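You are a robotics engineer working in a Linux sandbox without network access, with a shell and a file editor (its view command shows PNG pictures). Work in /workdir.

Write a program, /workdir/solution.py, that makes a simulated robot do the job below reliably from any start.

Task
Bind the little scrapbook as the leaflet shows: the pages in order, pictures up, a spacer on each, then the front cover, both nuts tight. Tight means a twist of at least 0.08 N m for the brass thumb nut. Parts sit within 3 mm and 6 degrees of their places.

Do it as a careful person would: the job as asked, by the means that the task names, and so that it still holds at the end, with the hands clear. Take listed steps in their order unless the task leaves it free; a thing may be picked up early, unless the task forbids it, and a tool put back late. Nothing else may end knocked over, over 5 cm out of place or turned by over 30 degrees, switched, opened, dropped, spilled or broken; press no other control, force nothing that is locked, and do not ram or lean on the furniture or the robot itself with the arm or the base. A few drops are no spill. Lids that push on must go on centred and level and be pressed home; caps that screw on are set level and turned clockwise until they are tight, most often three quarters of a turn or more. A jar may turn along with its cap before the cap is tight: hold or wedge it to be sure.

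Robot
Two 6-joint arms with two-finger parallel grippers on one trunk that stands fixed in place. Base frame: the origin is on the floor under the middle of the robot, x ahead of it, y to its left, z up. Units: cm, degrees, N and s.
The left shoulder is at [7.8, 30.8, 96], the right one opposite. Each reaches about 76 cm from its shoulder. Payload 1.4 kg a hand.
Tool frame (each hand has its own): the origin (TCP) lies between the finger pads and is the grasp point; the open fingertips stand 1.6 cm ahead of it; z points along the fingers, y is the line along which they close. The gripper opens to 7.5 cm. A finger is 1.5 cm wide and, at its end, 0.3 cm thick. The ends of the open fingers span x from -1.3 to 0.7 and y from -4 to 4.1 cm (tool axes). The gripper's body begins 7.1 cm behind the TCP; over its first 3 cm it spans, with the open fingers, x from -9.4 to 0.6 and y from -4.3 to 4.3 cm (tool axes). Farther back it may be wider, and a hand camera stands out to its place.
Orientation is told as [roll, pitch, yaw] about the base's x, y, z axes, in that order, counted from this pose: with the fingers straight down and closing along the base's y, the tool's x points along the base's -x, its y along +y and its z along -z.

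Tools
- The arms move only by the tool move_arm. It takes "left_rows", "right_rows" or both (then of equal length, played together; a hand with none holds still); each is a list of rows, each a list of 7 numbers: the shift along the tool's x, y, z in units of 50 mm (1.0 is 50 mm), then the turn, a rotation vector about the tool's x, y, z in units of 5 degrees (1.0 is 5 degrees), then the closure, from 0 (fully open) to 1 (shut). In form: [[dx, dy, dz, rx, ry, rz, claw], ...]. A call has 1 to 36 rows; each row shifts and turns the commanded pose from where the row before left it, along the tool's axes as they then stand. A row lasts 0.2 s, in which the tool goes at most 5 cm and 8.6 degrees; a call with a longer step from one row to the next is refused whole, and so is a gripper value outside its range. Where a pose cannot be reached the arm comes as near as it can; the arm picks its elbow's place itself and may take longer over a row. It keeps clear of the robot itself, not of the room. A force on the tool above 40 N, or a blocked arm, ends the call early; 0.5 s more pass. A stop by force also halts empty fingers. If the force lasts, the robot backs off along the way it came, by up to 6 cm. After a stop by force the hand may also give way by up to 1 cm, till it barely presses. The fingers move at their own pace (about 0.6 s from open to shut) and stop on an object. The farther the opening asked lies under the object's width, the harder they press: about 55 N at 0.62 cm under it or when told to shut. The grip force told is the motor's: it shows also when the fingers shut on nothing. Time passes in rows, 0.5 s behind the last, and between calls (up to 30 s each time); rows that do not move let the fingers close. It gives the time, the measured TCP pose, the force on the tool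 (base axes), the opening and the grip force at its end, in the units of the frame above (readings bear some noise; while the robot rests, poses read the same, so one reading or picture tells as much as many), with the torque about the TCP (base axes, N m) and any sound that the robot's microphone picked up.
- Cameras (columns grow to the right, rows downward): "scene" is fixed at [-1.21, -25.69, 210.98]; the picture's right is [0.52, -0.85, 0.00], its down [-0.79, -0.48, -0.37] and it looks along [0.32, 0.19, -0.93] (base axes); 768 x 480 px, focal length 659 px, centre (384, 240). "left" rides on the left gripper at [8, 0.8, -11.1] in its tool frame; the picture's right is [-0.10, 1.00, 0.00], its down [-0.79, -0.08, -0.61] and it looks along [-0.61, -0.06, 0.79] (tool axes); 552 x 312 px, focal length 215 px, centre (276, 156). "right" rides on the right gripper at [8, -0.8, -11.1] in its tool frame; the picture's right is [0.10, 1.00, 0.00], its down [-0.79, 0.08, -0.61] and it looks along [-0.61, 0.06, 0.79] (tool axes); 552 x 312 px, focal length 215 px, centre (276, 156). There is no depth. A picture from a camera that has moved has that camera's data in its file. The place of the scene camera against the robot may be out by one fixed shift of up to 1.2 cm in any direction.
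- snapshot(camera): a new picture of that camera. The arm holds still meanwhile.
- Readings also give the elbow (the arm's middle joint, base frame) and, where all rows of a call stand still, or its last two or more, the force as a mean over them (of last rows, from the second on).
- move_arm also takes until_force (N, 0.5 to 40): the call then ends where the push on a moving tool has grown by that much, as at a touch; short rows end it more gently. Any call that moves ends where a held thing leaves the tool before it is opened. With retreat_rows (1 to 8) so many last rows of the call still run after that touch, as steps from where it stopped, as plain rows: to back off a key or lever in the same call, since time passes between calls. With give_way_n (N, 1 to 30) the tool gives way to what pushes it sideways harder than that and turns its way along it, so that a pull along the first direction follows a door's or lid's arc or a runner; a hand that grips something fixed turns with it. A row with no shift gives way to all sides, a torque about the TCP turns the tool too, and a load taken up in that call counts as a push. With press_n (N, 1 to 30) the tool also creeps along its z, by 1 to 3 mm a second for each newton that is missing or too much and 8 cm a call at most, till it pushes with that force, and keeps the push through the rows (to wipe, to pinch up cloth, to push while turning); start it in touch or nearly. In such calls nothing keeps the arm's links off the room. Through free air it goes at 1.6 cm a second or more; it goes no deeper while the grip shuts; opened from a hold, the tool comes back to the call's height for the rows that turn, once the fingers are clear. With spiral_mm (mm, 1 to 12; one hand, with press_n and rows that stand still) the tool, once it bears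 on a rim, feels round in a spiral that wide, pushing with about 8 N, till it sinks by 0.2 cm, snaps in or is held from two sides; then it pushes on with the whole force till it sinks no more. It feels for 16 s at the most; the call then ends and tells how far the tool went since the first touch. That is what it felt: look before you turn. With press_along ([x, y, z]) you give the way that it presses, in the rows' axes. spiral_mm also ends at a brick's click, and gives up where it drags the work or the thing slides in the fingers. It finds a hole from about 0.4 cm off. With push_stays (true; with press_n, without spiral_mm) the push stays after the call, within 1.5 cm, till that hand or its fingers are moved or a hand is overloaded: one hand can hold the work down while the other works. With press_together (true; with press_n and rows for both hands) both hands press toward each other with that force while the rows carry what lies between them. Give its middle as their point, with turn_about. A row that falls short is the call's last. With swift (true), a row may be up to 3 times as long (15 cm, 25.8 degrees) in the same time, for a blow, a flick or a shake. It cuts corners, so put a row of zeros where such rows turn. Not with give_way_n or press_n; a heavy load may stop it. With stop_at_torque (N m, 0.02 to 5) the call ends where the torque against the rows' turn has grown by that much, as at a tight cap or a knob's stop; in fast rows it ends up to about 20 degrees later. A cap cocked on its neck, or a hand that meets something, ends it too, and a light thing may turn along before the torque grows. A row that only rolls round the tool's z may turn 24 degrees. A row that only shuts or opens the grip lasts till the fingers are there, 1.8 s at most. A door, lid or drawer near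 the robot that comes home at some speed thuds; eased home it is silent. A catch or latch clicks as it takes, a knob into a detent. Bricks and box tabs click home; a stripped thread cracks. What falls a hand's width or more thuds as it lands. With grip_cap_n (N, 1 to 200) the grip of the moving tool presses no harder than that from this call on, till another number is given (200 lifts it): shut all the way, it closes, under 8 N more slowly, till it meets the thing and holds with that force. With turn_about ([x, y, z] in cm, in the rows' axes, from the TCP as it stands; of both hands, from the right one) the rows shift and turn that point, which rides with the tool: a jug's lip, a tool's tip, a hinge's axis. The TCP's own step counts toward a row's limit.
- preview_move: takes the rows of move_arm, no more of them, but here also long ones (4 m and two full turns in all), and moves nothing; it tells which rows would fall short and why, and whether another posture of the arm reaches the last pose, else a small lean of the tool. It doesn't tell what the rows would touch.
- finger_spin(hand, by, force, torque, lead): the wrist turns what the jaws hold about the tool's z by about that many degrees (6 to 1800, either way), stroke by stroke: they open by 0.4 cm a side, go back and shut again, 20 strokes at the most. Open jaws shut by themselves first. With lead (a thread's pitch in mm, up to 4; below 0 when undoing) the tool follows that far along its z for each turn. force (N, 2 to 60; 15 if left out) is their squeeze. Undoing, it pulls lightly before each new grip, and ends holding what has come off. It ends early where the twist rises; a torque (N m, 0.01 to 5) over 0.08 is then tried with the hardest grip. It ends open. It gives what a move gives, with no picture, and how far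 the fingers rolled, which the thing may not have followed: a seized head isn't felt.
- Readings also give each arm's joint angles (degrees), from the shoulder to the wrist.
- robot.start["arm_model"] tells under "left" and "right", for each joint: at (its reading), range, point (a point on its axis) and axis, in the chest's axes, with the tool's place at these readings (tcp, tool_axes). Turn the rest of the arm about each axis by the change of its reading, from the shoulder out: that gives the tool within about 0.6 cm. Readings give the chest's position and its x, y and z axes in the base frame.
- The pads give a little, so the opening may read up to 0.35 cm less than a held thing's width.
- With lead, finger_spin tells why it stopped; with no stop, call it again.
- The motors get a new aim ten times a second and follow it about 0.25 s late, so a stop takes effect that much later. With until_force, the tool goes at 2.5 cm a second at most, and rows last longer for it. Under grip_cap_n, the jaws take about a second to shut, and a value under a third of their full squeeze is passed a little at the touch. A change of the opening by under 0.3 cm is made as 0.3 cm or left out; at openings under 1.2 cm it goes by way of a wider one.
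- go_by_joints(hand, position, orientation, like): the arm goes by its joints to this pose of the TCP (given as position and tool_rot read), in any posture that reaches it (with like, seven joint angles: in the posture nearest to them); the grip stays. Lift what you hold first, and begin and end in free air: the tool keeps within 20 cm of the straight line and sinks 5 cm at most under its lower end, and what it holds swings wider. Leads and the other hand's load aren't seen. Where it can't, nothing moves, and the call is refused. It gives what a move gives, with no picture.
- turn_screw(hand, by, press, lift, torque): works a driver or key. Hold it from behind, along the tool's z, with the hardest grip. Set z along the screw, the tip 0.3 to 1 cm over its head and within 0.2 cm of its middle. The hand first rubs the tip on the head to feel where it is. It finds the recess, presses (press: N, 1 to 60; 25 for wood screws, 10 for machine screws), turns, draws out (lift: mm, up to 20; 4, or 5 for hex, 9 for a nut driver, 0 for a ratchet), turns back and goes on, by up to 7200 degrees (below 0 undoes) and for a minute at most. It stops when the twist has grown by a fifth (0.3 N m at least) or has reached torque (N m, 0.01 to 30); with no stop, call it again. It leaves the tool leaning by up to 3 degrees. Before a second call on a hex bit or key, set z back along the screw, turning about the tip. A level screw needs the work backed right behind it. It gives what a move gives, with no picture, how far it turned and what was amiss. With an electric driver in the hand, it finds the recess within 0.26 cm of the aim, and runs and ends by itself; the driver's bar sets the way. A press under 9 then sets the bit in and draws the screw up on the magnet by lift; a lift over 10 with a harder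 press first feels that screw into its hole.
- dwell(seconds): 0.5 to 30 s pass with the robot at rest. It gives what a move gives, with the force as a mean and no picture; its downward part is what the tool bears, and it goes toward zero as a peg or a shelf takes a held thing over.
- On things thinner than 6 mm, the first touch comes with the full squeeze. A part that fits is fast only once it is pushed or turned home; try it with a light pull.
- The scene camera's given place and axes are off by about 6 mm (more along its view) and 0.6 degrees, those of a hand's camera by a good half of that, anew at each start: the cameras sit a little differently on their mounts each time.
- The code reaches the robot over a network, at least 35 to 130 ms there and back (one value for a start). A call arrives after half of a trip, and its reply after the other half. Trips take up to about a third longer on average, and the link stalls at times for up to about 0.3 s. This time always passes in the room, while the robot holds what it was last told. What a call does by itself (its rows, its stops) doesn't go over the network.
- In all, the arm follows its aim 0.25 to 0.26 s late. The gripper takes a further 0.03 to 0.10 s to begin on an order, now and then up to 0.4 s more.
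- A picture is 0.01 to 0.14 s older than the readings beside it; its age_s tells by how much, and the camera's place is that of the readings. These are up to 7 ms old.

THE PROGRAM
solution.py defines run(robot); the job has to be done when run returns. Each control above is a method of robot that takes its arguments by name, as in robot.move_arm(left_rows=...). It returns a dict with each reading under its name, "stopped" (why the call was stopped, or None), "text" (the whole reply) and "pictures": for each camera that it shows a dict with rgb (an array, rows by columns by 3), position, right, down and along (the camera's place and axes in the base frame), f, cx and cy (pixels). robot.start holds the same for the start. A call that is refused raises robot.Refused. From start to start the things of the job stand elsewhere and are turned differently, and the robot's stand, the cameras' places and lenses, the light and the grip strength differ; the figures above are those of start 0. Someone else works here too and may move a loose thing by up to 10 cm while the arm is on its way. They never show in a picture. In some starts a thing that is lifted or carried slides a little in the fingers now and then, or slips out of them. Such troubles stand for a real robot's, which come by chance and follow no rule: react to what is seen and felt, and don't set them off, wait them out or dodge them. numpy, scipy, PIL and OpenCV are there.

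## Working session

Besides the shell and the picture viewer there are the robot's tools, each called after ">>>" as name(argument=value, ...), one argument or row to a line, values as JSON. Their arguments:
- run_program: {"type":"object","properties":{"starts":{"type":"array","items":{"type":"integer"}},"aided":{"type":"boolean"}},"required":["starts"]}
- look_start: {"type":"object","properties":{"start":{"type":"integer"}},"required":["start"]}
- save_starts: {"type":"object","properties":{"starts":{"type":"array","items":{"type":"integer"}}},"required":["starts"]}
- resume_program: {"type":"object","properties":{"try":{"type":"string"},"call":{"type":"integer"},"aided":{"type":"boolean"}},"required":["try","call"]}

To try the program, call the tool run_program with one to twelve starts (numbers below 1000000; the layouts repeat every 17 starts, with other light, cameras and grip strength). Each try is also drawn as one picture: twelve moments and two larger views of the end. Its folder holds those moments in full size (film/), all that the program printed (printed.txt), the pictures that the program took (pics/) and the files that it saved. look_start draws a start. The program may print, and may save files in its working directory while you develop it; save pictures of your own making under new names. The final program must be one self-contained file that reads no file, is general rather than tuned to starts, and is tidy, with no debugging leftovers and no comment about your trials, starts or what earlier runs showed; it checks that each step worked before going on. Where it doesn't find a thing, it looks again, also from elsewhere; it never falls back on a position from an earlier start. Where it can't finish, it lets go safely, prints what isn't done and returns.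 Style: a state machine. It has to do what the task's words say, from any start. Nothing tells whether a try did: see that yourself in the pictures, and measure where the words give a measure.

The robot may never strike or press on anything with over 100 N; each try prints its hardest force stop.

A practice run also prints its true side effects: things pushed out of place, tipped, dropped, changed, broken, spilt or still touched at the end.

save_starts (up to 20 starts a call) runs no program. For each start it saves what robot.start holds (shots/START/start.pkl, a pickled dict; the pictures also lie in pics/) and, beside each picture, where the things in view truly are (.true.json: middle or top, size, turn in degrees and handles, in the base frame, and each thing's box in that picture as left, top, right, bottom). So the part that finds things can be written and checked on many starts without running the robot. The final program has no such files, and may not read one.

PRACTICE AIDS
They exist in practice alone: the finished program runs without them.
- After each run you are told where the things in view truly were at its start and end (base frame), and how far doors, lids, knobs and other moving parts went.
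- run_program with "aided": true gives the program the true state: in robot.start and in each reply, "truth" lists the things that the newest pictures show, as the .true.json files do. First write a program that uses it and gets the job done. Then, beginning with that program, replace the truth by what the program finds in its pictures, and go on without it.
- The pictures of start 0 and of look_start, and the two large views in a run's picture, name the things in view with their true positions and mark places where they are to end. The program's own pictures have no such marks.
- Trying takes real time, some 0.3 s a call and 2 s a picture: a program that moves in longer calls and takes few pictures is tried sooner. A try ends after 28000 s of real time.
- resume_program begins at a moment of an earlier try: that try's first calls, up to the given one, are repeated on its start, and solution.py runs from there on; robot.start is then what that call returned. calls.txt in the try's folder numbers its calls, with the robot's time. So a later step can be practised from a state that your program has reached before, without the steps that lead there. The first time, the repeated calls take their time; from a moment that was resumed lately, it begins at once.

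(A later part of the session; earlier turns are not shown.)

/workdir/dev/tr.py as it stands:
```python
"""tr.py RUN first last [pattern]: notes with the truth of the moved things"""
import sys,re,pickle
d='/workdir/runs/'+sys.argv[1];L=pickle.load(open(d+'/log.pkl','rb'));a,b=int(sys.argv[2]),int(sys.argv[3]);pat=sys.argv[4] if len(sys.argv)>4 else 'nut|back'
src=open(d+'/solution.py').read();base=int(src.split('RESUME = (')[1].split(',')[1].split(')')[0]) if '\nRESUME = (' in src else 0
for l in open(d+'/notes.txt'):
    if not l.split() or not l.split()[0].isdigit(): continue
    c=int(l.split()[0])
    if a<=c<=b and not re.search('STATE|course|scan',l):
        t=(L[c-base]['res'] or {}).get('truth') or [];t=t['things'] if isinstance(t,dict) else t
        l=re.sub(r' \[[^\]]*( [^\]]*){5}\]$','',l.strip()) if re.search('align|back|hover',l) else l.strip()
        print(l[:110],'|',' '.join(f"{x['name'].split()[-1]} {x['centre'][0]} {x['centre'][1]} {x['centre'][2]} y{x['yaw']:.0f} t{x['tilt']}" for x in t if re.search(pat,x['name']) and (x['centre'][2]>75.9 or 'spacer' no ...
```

View /workdir/v/a.png

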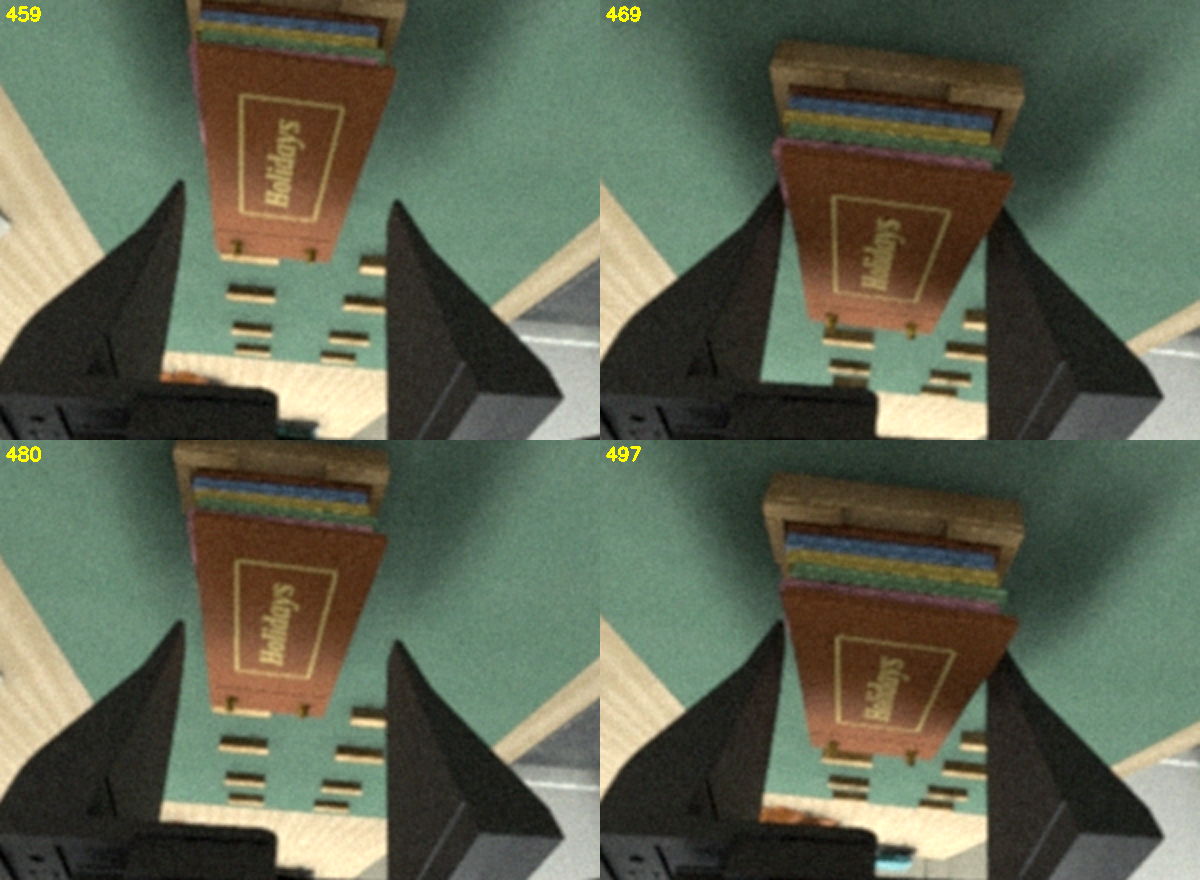

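```bash
cd /workdir; python dev/tr.py 029_start200029 214 313 'page|front' | sed -E 's/page 49\.. 5\.. (76\.[05]) y-?[0-9]+ t0//g; s/front 51.2 -11.6 75.6 y-90 t0//' | sed 's/\b0\././g'| awk '{ $2=""; if($0!=l) print; l=$0 }' | cut -c1-170; grep -h FOLLOWED runs/029*/notes.txt runs/026*/notes.txt | cut -c1-100 | sed 's/\b0\././g'
```

```text
214  holes [-.16 -.26 3.85] .02 .96 .80 | page 49.4 5.1 76.1 y-90 t0 page 49.3 5.1 76.6 y-91 t0 page 49.2 5.0 77.1 y-92 t0 page 49.2 4.8 79.5 y-91 t0
216  holes [-.02 .05 3.69] .01 .92 .40 | page 49.4 5.1 76.1 y-90 t0 page 49.3 5.1 76.6 y-91 t0 page 49.2 5.0 77.1 y-92 t0 page 49.4 5.1 79.3 y-90 t0
216  push 1.09 [.00 .00 .00] | page 49.4 5.1 76.1 y-90 t0 page 49.3 5.1 76.6 y-91 t0 page 49.2 5.0 77.1 y-92 t0 page 49.4 5.1 79.3 y-90 t0
218  holes [.01 .08 3.05] .00 .90 .70 | page 49.4 5.1 76.1 y-90 t0 page 49.3 5.1 76.6 y-91 t0 page 49.2 5.1 77.1 y-92 t0 page 49.4 5.1 78.6 y-90 t0
218  push .54 [-.01 -.08 -.00] | page 49.4 5.1 76.1 y-90 t0 page 49.3 5.1 76.6 y-91 t0 page 49.2 5.1 77.1 y-92 t0 page 49.4 5.1 78.6 y-90 t0
220  holes [-.03 .08 2.62] .01 .91 3.20 | page 49.4 5.1 76.1 y-90 t0 page 49.3 5.1 76.6 y-91 t0 page 49.2 5.1 77.1 y-92 t0 page 49.4 5.1 78.2 y-90 t0
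223  FOLLOWED pink page .54 .95 [-.02 .06 .62 .03 .01 .00] | page 49.4 5.1 76.1 y-90 t0 page 49.3 5.1 76.6 y-91 t0 page 49.2 5.1 77.1 y-92 t0 page 49.4 5.1 78.0 y-90 t4
223  holes [-.02 .06 2.52] .05 .95 -.30 | page 49.4 5.1 76.1 y-90 t0 page 49.3 5.1 76.6 y-91 t0 page 49.2 5.1 77.1 y-92 t0 page 49.4 5.1 78.0 y-90 t4
223  SETBACK the pink page does not lie on the stack | page 49.4 5.1 76.1 y-90 t0 page 49.3 5.1 76.6 y-91 t0 page 49.2 5.1 77.1 y-92 t0 page 49.4 5.1 78.0 y-90 t4
229  FOLLOWED green page .25 .86 [.00 .00 .00 .00 -.00 -.00] | page 49.4 5.1 76.1 y-90 t0 page 49.3 5.1 76.6 y-91 t0 page 49.2 5.1 77.1 y-92 t0 page 49.4 5.1 78.0 y-90 t4
233  FOUND pink page .90 [-.10 .10 1.56 .46 .71 -1.43] 3.95 12 | page 49.4 5.1 76.1 y-90 t0 page 49.3 5.1 76.6 y-91 t0 page 49.2 5.1 77.1 y-92 t0 page 49.4 5.1 78.0 y-90 
233  holes [-.10 .10 1.56] .04 .90 -1.50 | page 49.4 5.1 76.1 y-90 t0 page 49.3 5.1 76.6 y-91 t0 page 49.2 5.1 77.1 y-92 t0 page 49.4 5.1 78.0 y-90 t4
234  holes [-.12 .11 1.58] .04 .90 -1.50 | page 49.4 5.1 76.1 y-90 t0 page 49.3 5.1 76.6 y-91 t0 page 49.2 5.1 77.1 y-92 t0 page 49.4 5.1 78.0 y-90 t4
234  released [-.12 .11 1.58 .46 .59 -1.38] .90 | page 49.4 5.1 76.1 y-90 t0 page 49.3 5.1 76.6 y-91 t0 page 49.2 5.1 77.1 y-92 t0 page 49.4 5.1 78.0 y-90 t4
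235  grip right carry [-.00 -.58 1.44 -109.10 109.10 31.39] 5.60 7.50 | page 49.4 5.1 76.1 y-90 t0 page 49.3 5.1 76.6 y-91 t0 page 49.2 5.1 77.1 y-92 t0 page 49.4 5.1 78.
238  merit 1.00 1.10 | page 49.4 5.1 76.1 y-90 t0 page 49.3 5.1 76.6 y-91 t0 page 49.2 5.1 77.1 y-92 t0 page 49.4 5.1 78.0 y-90 t4
240  hover [.03 .07 .15] .85 | page 49.4 5.1 76.1 y-90 t0 page 49.3 5.1 76.6 y-91 t0 page 49.2 5.1 77.1 y-92 t0 page 49.4 5.1 78.0 y-90 t4
242  down [-.07 .06 -.13] .99 | page 49.4 5.1 76.1 y-90 t0 page 49.3 5.1 76.6 y-91 t0 page 49.2 5.1 77.1 y-92 t0 page 49.4 5.1 78.0 y-90 t4
244  shut 5.58 10.20 [-8.13 -34.69 .01 -.05 .06 -.16] 1.00 | page 49.4 5.1 76.1 y-90 t0 page 49.3 5.1 76.6 y-91 t0 page 49.2 5.1 77.1 y-92 t0 page 49.4 5.1 78.0 y-90 t4
244  holes [-9.03 -34.54 1.16] .05 1.00 .30 | page 49.4 5.1 76.1 y-90 t0 page 49.3 5.1 76.6 y-91 t0 page 49.2 5.1 77.1 y-92 t0 page 49.4 5.1 78.0 y-90 t4
246  lifted 5.58 [.13 .03 -.12 .27 -.34 .75] 1.00 | page 49.4 5.1 76.1 y-90 t0 page 49.3 5.1 76.6 y-91 t0 page 49.2 5.1 77.1 y-92 t0 page 49.4 5.1 78.0 y-90 t4
251  holes [.03 .01 4.01] .18 1.00 .20 | page 49.4 5.1 76.1 y-90 t0 page 49.3 5.1 76.6 y-91 t0 page 49.2 5.1 77.1 y-92 t0 page 49.4 5.1 78.0 y-90 t4
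251  push 1.32 [.00 .00 .00] | page 49.4 5.1 76.1 y-90 t0 page 49.3 5.1 76.6 y-91 t0 page 49.2 5.1 77.1 y-92 t0 page 49.4 5.1 78.0 y-90 t4
253  holes [.13 .11 3.05] .18 .93 .50 | page 49.4 5.1 76.1 y-90 t0 page 49.3 5.1 76.6 y-91 t0 page 49.2 5.1 77.1 y-92 t0 page 49.4 5.1 78.0 y-90 t4
253  push .25 [-.13 -.11 -.00] | page 49.4 5.1 76.1 y-90 t0 page 49.3 5.1 76.6 y-91 t0 page 49.2 5.1 77.1 y-92 t0 page 49.4 5.1 78.0 y-90 t4
255  holes [.08 .08 2.77] .21 .84 5.20 | page 49.3 5.1 76.6 y-91 t0 page 49.2 5.1 77.1 y-92 t0 page 49.4 5.1 77.9 y-90 t4
258  FOLLOWED spacer .45 .64 [-.26 -.15 -.19 -.10 -.08 .02] | page 49.4 5.1 76.1 y-90 t0 page 49.3 5.1 76.6 y-91 t0 page 49.2 5.1 77.1 y-92 t0 page 49.4 5.1 78.0 y-90 t4
258  holes [-.26 -.15 1.91] .28 .64 -.60 | page 49.4 5.1 76.1 y-90 t0 page 49.3 5.1 76.6 y-91 t0 page 49.2 5.1 77.1 y-92 t0 page 49.4 5.1 78.0 y-90 t4
258  SETBACK the spacer does not lie on the stack | page 49.4 5.1 76.1 y-90 t0 page 49.3 5.1 76.6 y-91 t0 page 49.2 5.1 77.1 y-92 t0 page 49.4 5.1 78.0 y-90 t4
265  FOUND spacer 1.00 [.15 -.03 2.41 -1.98 -.40 .35] 1.62 6 | page 49.4 5.1 76.1 y-90 t0 page 49.3 5.1 76.6 y-91 t0 page 49.2 5.1 77.1 y-92 t0 page 49.4 5.1 78.0 y-90 t4
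265  holes [.15 -.03 2.41] .02 1.00 -.90 | page 49.4 5.1 76.1 y-90 t0 page 49.3 5.1 76.6 y-91 t0 page 49.2 5.1 77.1 y-92 t0 page 49.4 5.1 78.0 y-90 t4
265  grip left carry [-.00 .24 1.57 122.51 122.51 -9.80] 5.60 7.50 | page 49.4 5.1 76.1 y-90 t0 page 49.3 5.1 76.6 y-91 t0 page 49.2 5.1 77.1 y-92 t0 page 49.4 5.1 78.0 y
268  merit .96 1.06 | page 49.4 5.1 76.1 y-90 t0 page 49.3 5.1 76.6 y-91 t0 page 49.2 5.1 77.1 y-92 t0 page 49.4 5.1 78.0 y-90 t4
270  hover [.17 .19 -.10] .74 | page 49.4 5.1 76.1 y-90 t0 page 49.3 5.1 76.6 y-91 t0 page 49.2 5.1 77.1 y-92 t0 page 49.4 5.1 78.0 y-90 t4
272  hover [-.07 .08 -.27] .75 | page 49.4 5.1 76.1 y-90 t0 page 49.3 5.1 76.6 y-91 t0 page 49.2 5.1 77.1 y-92 t0 page 49.4 5.1 78.0 y-90 t4
274  hover [.07 -.10 .30] .76 | page 49.4 5.1 76.1 y-90 t0 page 49.3 5.1 76.6 y-91 t0 page 49.2 5.1 77.1 y-92 t0 page 49.4 5.1 78.0 y-90 t4
276  FOLLOWED spacer .71 .89 [.00 .07 .04 -.06 -.00 -.01] | page 49.4 5.1 76.1 y-90 t0 page 49.3 5.1 76.6 y-91 t0 page 49.2 5.1 77.1 y-92 t0 page 49.4 5.1 78.0 y-90 t4
276  hover [-.03 .17 -.19] .89 | page 49.4 5.1 76.1 y-90 t0 page 49.3 5.1 76.6 y-91 t0 page 49.2 5.1 77.1 y-92 t0 page 49.4 5.1 78.0 y-90 t4
278  hover [-.10 .05 -.02] .86 | page 49.4 5.1 76.1 y-90 t0 page 49.3 5.1 76.6 y-91 t0 page 49.2 5.1 77.1 y-92 t0 page 49.4 5.1 78.0 y-90 t4
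280  down [.07 -.02 -.02] .81 | page 49.4 5.1 76.1 y-90 t0 page 49.3 5.1 76.6 y-91 t0 page 49.2 5.1 77.1 y-92 t0 page 49.4 5.1 78.0 y-90 t4
282  shut 5.58 12.00 [.02 .12 2.59 -8.78 .53 .11] .77 | page 49.4 5.1 76.1 y-90 t0 page 49.3 5.1 76.6 y-91 t0 page 49.2 5.1 77.1 y-92 t0 page 49.4 5.1 77.6 y-90 t0
282  holes [.02 .12 2.59] .03 .77 .10 | page 49.4 5.1 76.1 y-90 t0 page 49.3 5.1 76.6 y-91 t0 page 49.2 5.1 77.1 y-92 t0 page 49.4 5.1 77.6 y-90 t0
282  push .28 [-.02 -.12 -.00] | page 49.4 5.1 76.1 y-90 t0 page 49.3 5.1 76.6 y-91 t0 page 49.2 5.1 77.1 y-92 t0 page 49.4 5.1 77.6 y-90 t0
284  holes [.03 .13 2.56] .03 .80 2.80 | page 49.3 5.1 76.6 y-91 t0 page 49.2 5.1 77.1 y-92 t0 page 49.4 5.1 77.6 y-90 t0
287  FOLLOWED spacer .30 .70 [-.01 .11 -.45 .02 .01 .01] | page 49.4 5.1 76.1 y-90 t0 page 49.3 5.1 76.6 y-91 t0 page 49.3 5.1 77.1 y-92 t0 page 49.4 5.1 77.6 y-90 t0
287  holes [-.01 .11 1.65] .05 .70 -1.10 | page 49.4 5.1 76.1 y-90 t0 page 49.3 5.1 76.6 y-91 t0 page 49.3 5.1 77.1 y-92 t0 page 49.4 5.1 77.6 y-90 t0
287  released [-.01 .11 1.65 1.04 .75 .41] .70 | page 49.4 5.1 76.1 y-90 t0 page 49.3 5.1 76.6 y-91 t0 page 49.3 5.1 77.1 y-92 t0 page 49.4 5.1 77.6 y-90 t0
288  grip right carry [.00 -.62 1.38 -106.57 106.57 34.75] 5.80 7.50 | page 49.4 5.1 76.1 y-90 t0 page 49.3 5.1 76.6 y-91 t0 page 49.3 5.1 77.1 y-92 t0 page 49.4 5.1 77.6
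291  merit 1.00 1.10 | page 49.4 5.1 76.1 y-90 t0 page 49.3 5.1 76.6 y-91 t0 page 49.3 5.1 77.1 y-92 t0 page 49.4 5.1 77.6 y-90 t0
293  hover [.04 .07 .10] 1.00 | page 49.4 5.1 76.1 y-90 t0 page 49.3 5.1 76.6 y-91 t0 page 49.3 5.1 77.1 y-92 t0 page 49.4 5.1 77.6 y-90 t0
295  down [-.12 -.02 -.35] .99 | page 49.4 5.1 76.1 y-90 t0 page 49.3 5.1 76.6 y-91 t0 page 49.3 5.1 77.1 y-92 t0 page 49.4 5.1 77.6 y-90 t0
297  down [-.01 -.03 .11] .96 | page 49.4 5.1 76.1 y-90 t0 page 49.3 5.1 76.6 y-91 t0 page 49.3 5.1 77.1 y-92 t0 page 49.4 5.1 77.6 y-90 t0
299  shut 5.76 17.40 [1.61 -16.48 .01 -.04 .06 .67] .98 | page 49.4 5.1 76.1 y-90 t0 page 49.3 5.1 76.6 y-91 t0 page 49.3 5.1 77.1 y-92 t0 page 49.4 5.1 77.6 y-90 t0 fron
299  holes [1.00 -16.70 .03] .03 .98 2.50 | page 49.4 5.1 76.1 y-90 t0 page 49.3 5.1 76.6 y-91 t0 page 49.3 5.1 77.1 y-92 t0 page 49.4 5.1 77.6 y-90 t0 front 51.2 -11.6 7
301  lifted 5.76 [.15 .03 -.39 .08 -.31 -.47] .99 | page 49.4 5.1 76.1 y-90 t0 page 49.3 5.1 76.6 y-91 t0 page 49.3 5.1 77.1 y-92 t0 page 49.4 5.1 77.6 y-90 t0 front 50.4
306  holes [.12 -.00 4.08] .20 .95 .20 | page 49.4 5.1 76.1 y-90 t0 page 49.3 5.1 76.6 y-91 t0 page 49.3 5.1 77.1 y-92 t0 page 49.4 5.1 77.6 y-90 t0 front 49.8 4.8 80.4 y
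308  holes [-.02 -.01 3.77] .16 .95 1.10 | page 49.4 5.1 76.1 y-90 t0 page 49.3 5.1 76.6 y-91 t0 page 49.3 5.1 77.1 y-92 t0 page 49.4 5.1 77.6 y-90 t0 front 49.6 4.8 80.1
308  push 1.09 [.00 .00 .00] | page 49.4 5.1 76.1 y-90 t0 page 49.3 5.1 76.6 y-91 t0 page 49.3 5.1 77.1 y-92 t0 page 49.4 5.1 77.6 y-90 t0 front 49.6 4.8 80.1 y-88 t4
310  holes [.05 .03 3.01] .18 .93 1.40 | page 49.4 5.1 76.1 y-90 t0 page 49.3 5.1 76.6 y-91 t0 page 49.3 5.1 77.1 y-92 t0 page 49.4 5.1 77.6 y-90 t0 front 49.7 4.9 79.3 y
313  holes [.01 -.02 2.53] .01 1.00 -1.80 | page 49.3 5.1 77.1 y-92 t0 page 49.4 5.1 77.6 y-90 t0 front 49.7 4.9 78.6 y-89 t6
313  released [.01 -.02 2.53 2.19 .19 -.19] 1.00 | page 49.3 5.1 77.1 y-92 t0 page 49.4 5.1 77.6 y-90 t0 front 49.7 4.9 78.6 y-89 t6
12 39s FOLLOWED yellow page .55 1.00 [.01 .01 .07 -.01 -.01 -.01]
129 224s FOLLOWED spacer .34 .84 [.17 -.00 .10 .00 -.13 .00]
131 228s FOLLOWED spacer .62 .88 [-.16 .01 .13 .00 .14 .00]
198 329s FOLLOWED spacer .15 .95 [.06 .02 .18 -.00 .05 -.00]
484 845s FOLLOWED nut .57 .69 [.00 .01 .05 -.00 -.00 .00]
213 328s FOLLOWED spacer .59 .79 [-.41 .00 -.40 -.02 .34 .02]
217 340s FOLLOWED spacer .14 .74 [-.11 .02 .06 .00 .07 -.02]
219 344s FOLLOWED spacer .42 .67 [-.02 -.01 -.05 .01 .03 .00]
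221 347s FOLLOWED spacer .48 .62 [.05 -.00 .10 .01 -.02 -.01]
223 353s FOLLOWED spacer .37 .63 [.46 -.02 -.07 .01 -.12 .02]
247 389s FOLLOWED spacer .43 .63 [-.05 -.01 .13 -.00 -.13 .00]
249 395s FOLLOWED spacer .61 .83 [.04 -.04 .23 .00 -.13 -.01]
314 485s FOLLOWED green page .26 .65 [.00 -.00 .00 -.00 -.00 -.00]
331 531s FOLLOWED pink page .62 .90 [.02 .01 -.19 .01 .14 .00]
403 668s FOLLOWED spacer .55 .91 [-.06 .03 -.16 -.01 .08 -.03]
410 681s FOLLOWED pink page .55 .69 [-.00 .00 -.00 .00 .00 .00]
421 711s FOLLOWED spacer .68 .83 [-.02 -.04 -.02 .02 -.00 .00]
425 723s FOLLOWED spacer .50 .64 [.07 -.04 .03 -.08 -.04 .03]
425 723s FOLLOWED spacer .64 .80 [.00 -.01 .03 -.00 .00 -.00]
443 757s FOLLOWED front cover .59 .95 [-.08 .00 .17 .00 -.07 .00]
711 1294s FOLLOWED nut .61 .72 [.16 -.03 -.00 .00 .00 -.00]
13 31s FOLLOWED nut .61 1.00 [-.01 -.16 -.00 -.00 -.00 -.00]
223 303s FOLLOWED pink page .54 .95 [-.02 .06 .62 .03 .01 .00]
229 310s FOLLOWED green page .25 .86 [.00 .00 .00 .00 -.00 -.00]
258 363s FOLLOWED spacer .45 .64 [-.26 -.15 -.19 -.10 -.08 .02]
276 399s FOLLOWED spacer .71 .89 [.00 .07 .04 -.06 -.00 -.01]
287 417s FOLLOWED spacer .30 .70 [-.01 .11 -.45 .02 .01 .01]
395 631s FOLLOWED front cover .53 .84 [-.00 .00 -.00 -.00 .00 -.00]
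547 952s FOLLOWED nut .69 .79 [-.07 .08 -.00 .00 .00 .02]
549 956s FOLLOWED nut .69 .79 [.06 -.12 -.00 -.00 -.00 .01]
219 336s FOLLOWED spacer .60 .85 [-.41 .00 -.00 -.00 .00 .02]
291 447s FOLLOWED spacer .66 .81 [-.14 -.03 -.00 -.00 -.00 -.00]
11 27s FOLLOWED spacer .13 1.00 [-.04 .32 .17 .01 .00 .00]
11 27s FOLLOWED spacer .45 1.00 [.00 .02 -.04 .02 .00 -.00]
11 27s FOLLOWED nut .20 1.00 [-.06 .25 .03 .00 -.00 -.00]
224 296s FOLLOWED spacer .16 .72 [-.57 -.49 -.51 .00 .06 .02]
227 300s FOLLOWED spacer .26 .88 [.41 -.14 -.33 -.05 -.01 .01]
229 304s FOLLOWED spacer .74 .98 [.07 .32 -.33 .01 -.09 -.08]
254 345s FOLLOWED spacer .59 .80 [-.07 -.00 -.09 .01 .06 -.01]
293 400s FOLLOWED spacer .68 1.00 [-.00 -.21 -.00 -.00 -.00 .00]
365 493s FOLLOWED spacer .69 1.00 [-.00 -.20 .00 .00 .00 -.00]
462 606s FOLLOWED nut .64 1.00 [-.00 -.00 -.00 -.00 .00 .00]
607 900s FOLLOWED nut .55 .65 [-.08 -.02 .09 -.01 .00 .01]
610 906s FOLLOWED nut .55 .74 [.08 .14 -.25 -.00 -.00 .00]
626 930s FOLLOWED nut .67 .78 [-.06 -.13 -.08 .03 -.01 -.01]
639 948s FOLLOWED nut .48 .67 [-.15 .15 .31 .00 .02 .03]
642 954s FOLLOWED nut .44 .63 [.20 -.57 .32 -.02 .03 -.01]
654 975s FOLLOWED nut .63 .74 [.00 -.00 -.00 -.00 -.00 .00]
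662 984s FOLLOWED nut .57 .74 [-.51 -.07 .91 -.00 .01 -.00]
679 1022s FOLLOWED nut .73 .89 [-.05 .05 .09 .02 -.00 .01]
151 218s FOLLOWED spacer .71 .97 [-.24 -.02 .00 -.00 -.00 .00]
179 256s FOLLOWED green page .75 .92 [-.33 -.06 -.00 -.00 -.00 .04]
215 305s FOLLOWED spacer .73 .96 [-.19 .01 .00 -.00 -.00 -.00]
266 372s FOLLOWED pink page .60 .76 [.11 -.01 -.36 .03 .01 -.01]
852 1265s FOLLOWED nut .50 .77 [-.12 .05 .27 .00 -.02 .00]
8 19s FOLLOWED nut .52 .75 [-.07 -.07 .07 -.00 -.00 .00]
11 27s FOLLOWED blue page .49 .70 [.30 -.88 -.19 .11 .01 .03]
17 41s FOLLOWED blue page .55 .70 [-.15 .49 -.02 -.08 -.01 -.03]
17 41s FOLLOWED blue page .70 .92 [-.01 .30 -.09 -.03 .00 -.00]
41 84s FOLLOWED back .05 .75 [-.21 .26 .46 -.04 -.20 -.02]
107 256s FOLLOWED blue page .28 .63 [.07 -.23 -.32 .00 .14 .05]
112 267s FOLLOWED back .54 .66 [-.26 -.17 -.04 -.02 -.08 -.01]
192 464s FOLLOWED back .54 .77 [-.35 .16 -.30 .07 .00 .05]
279 678s FOLLOWED back .24 .66 [-1.14 .64 1.40 .04 .21 .03]
288 701s FOLLOWED back .44 .66 [-.16 -.57 -.06 -.03 -.07 -.02]
292 715s FOLLOWED blue page .42 .73 [.29 -.05 -.87 -.04 .10 .02]
294 719s FOLLOWED blue page .54 .71 [-.02 .02 .01 .05 -.02 -.01]
322 783s FOLLOWED blue page .22 .62 [-.67 .44 -.95 .10 .06 -.04]
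328 797s FOLLOWED back .29 .65 [-.18 .12 -.37 -.01 .21 .01]
330 806s FOLLOWED back .54 .70 [-.52 -.06 .08 -.04 -.28 -.02]
336 822s FOLLOWED blue page .63 .85 [.02 .01 -.12 -.01 .03 -.00]
451 1013s FOLLOWED blue page .38 .69 [-.01 -.01 .10 .01 -.20 .00]
468 1059s FOLLOWED blue page .58 .75 [.15 .12 .11 .00 -.03 -.01]
214 282s FOLLOWED spacer .66 .86 [-.31 .00 -.00 -.00 -.00 .00]
227 299s FOLLOWED spacer .62 .72 [-.11 -.01 .17 .01 -.02 .00]
256 330s FOLLOWED spacer .56 .79 [-.05 -.21 -.06 .00 -.00 .00]
316 418s FOLLOWED spacer .61 .75 [.54 -.03 1.28 -.01 -.07 .00]
```

```bash
cd /workdir; for r in runs/029*; do awk -v r=$(basename $r) '/ STATE /{if(st=="lower"&&p>1) {print r,c0,nm; print buf; show=1} else if(st=="check_seat") show=0; st=$4; nm=$5; c0=$1;p=0;buf="";last=""} /push/{p++} st=="lower"&&/holes|push/{ $1="";$2=""; if($0!=last) buf=buf $0 ";"; last=$0} show&&/released|SETB/{print "   ->",$0}' $r/notes.txt; done | sed 's/\b0\././g; s/holes//g; s/  */ /g'
```

```text
029_start200022 208 spacer
 [-.02 .03 2.83] .00 .88 -.10; push .63 [.02 -.03 -.00]; [-.01 .04 2.67] .00 .79 5.30; push .10 [.02 -.09 -.00]; [.00 .04 2.66] .00 .80 5.30; push .10 [-.00 -.08 -.00]; [.00 .06 2.65] .01 .80 5.20; push .10 [-.00 -.12 -.00];
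 -> 219 352s released [.04 -.02 1.62 -.02 .94 -179.72] .99
029_start200023 108 yellow
 [.10 -.03 2.92] .20 .99 .40; push 1.33 [-.10 .03 -.00]; [.10 -.05 2.68] .19 .99 6.40; push .10 [-.19 .11 -.00]; [.09 -.06 2.61] .16 .98 7.00; push .10 [-.19 .12 -.00]; [.10 -.07 2.62] .13 .98 6.50; push .10 [-.20 .14 -.00];
 -> 119 187s released [.02 .01 .92 -.17 -.06 .21] .96
029_start200029 162 green
 [-.01 -.03 3.07] .02 .95 1.10; push 1.06 [.01 .03 -.00]; [-.07 -.01 2.56] .01 .96 4.80; push .10 [.14 .01 -.00]; [-.12 .09 1.77] .02 .99 .60;
 -> 169 225s released [-.03 .04 1.37 -1.02 -.05 -.04] .93
029_start200032 116 yellow
 [.11 -.02 2.71] .20 .98 1.90; push 1.11 [-.11 .02 -.00]; [.11 -.04 2.69] .19 .99 6.80; push .10 [-.22 .08 -.00]; [.12 -.08 2.70] .21 .99 6.90; push .10 [-.25 .16 -.00]; [.11 -.09 2.72] .25 .99 7.50; push .10 [-.23 .18 -.00];
 -> 127 199s released [.06 .01 .90 -.18 -.38 .11] .97
029_start200032 154 spacer
 [.03 .04 2.55] .20 .94 .60; push .74 [-.03 -.04 -.00]; [.05 .06 2.48] .21 .88 4.50; push .10 [-.10 -.12 -.00]; [.06 .06 2.47] .21 .91 5.80; push .10 [-.11 -.11 -.00]; [.06 .07 2.47] .23 .87 6.50; push .10 [-.13 -.14 -.00];
 -> 165 251s released [.05 .01 1.11 .13 -.43 -.07] .98
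```

```bash
cd /workdir; for r in runs/022* runs/026* runs/029*; do awk -v r=$(basename $r) '/ STATE /{ if($4=="check_seat" && st=="lower") {rel=last; show=1}; st=$4; nm=$5} /holes/{ gsub(/[][]/,""); last=$4" "$5" "$6" d"$7" F"$9} show&&/released|SETB/{ gsub(/[][]/,""); split(rel,a," "); if(a[3]>2.35) print a[3], rel, nm, ($3=="released"?"ok "$6:"HUNG"), substr(r,1,3) substr(r,10), $1; show=0}' $r/notes.txt; done | sort -n | cut -d' ' -f2- | sed 's/\b0\././g' | column -c 200
```

```text
bash: column: command not found
```

```bash
cd /workdir && wc -l src/*.py
```

```text
    84 src/a_geom.py
    80 src/b_belief.py
   237 src/c_models.py
   251 src/d_vision.py
   241 src/e_arm.py
   354 src/f_scene.py
   229 src/g_plan.py
   523 src/h_job.py
  1999 total
```

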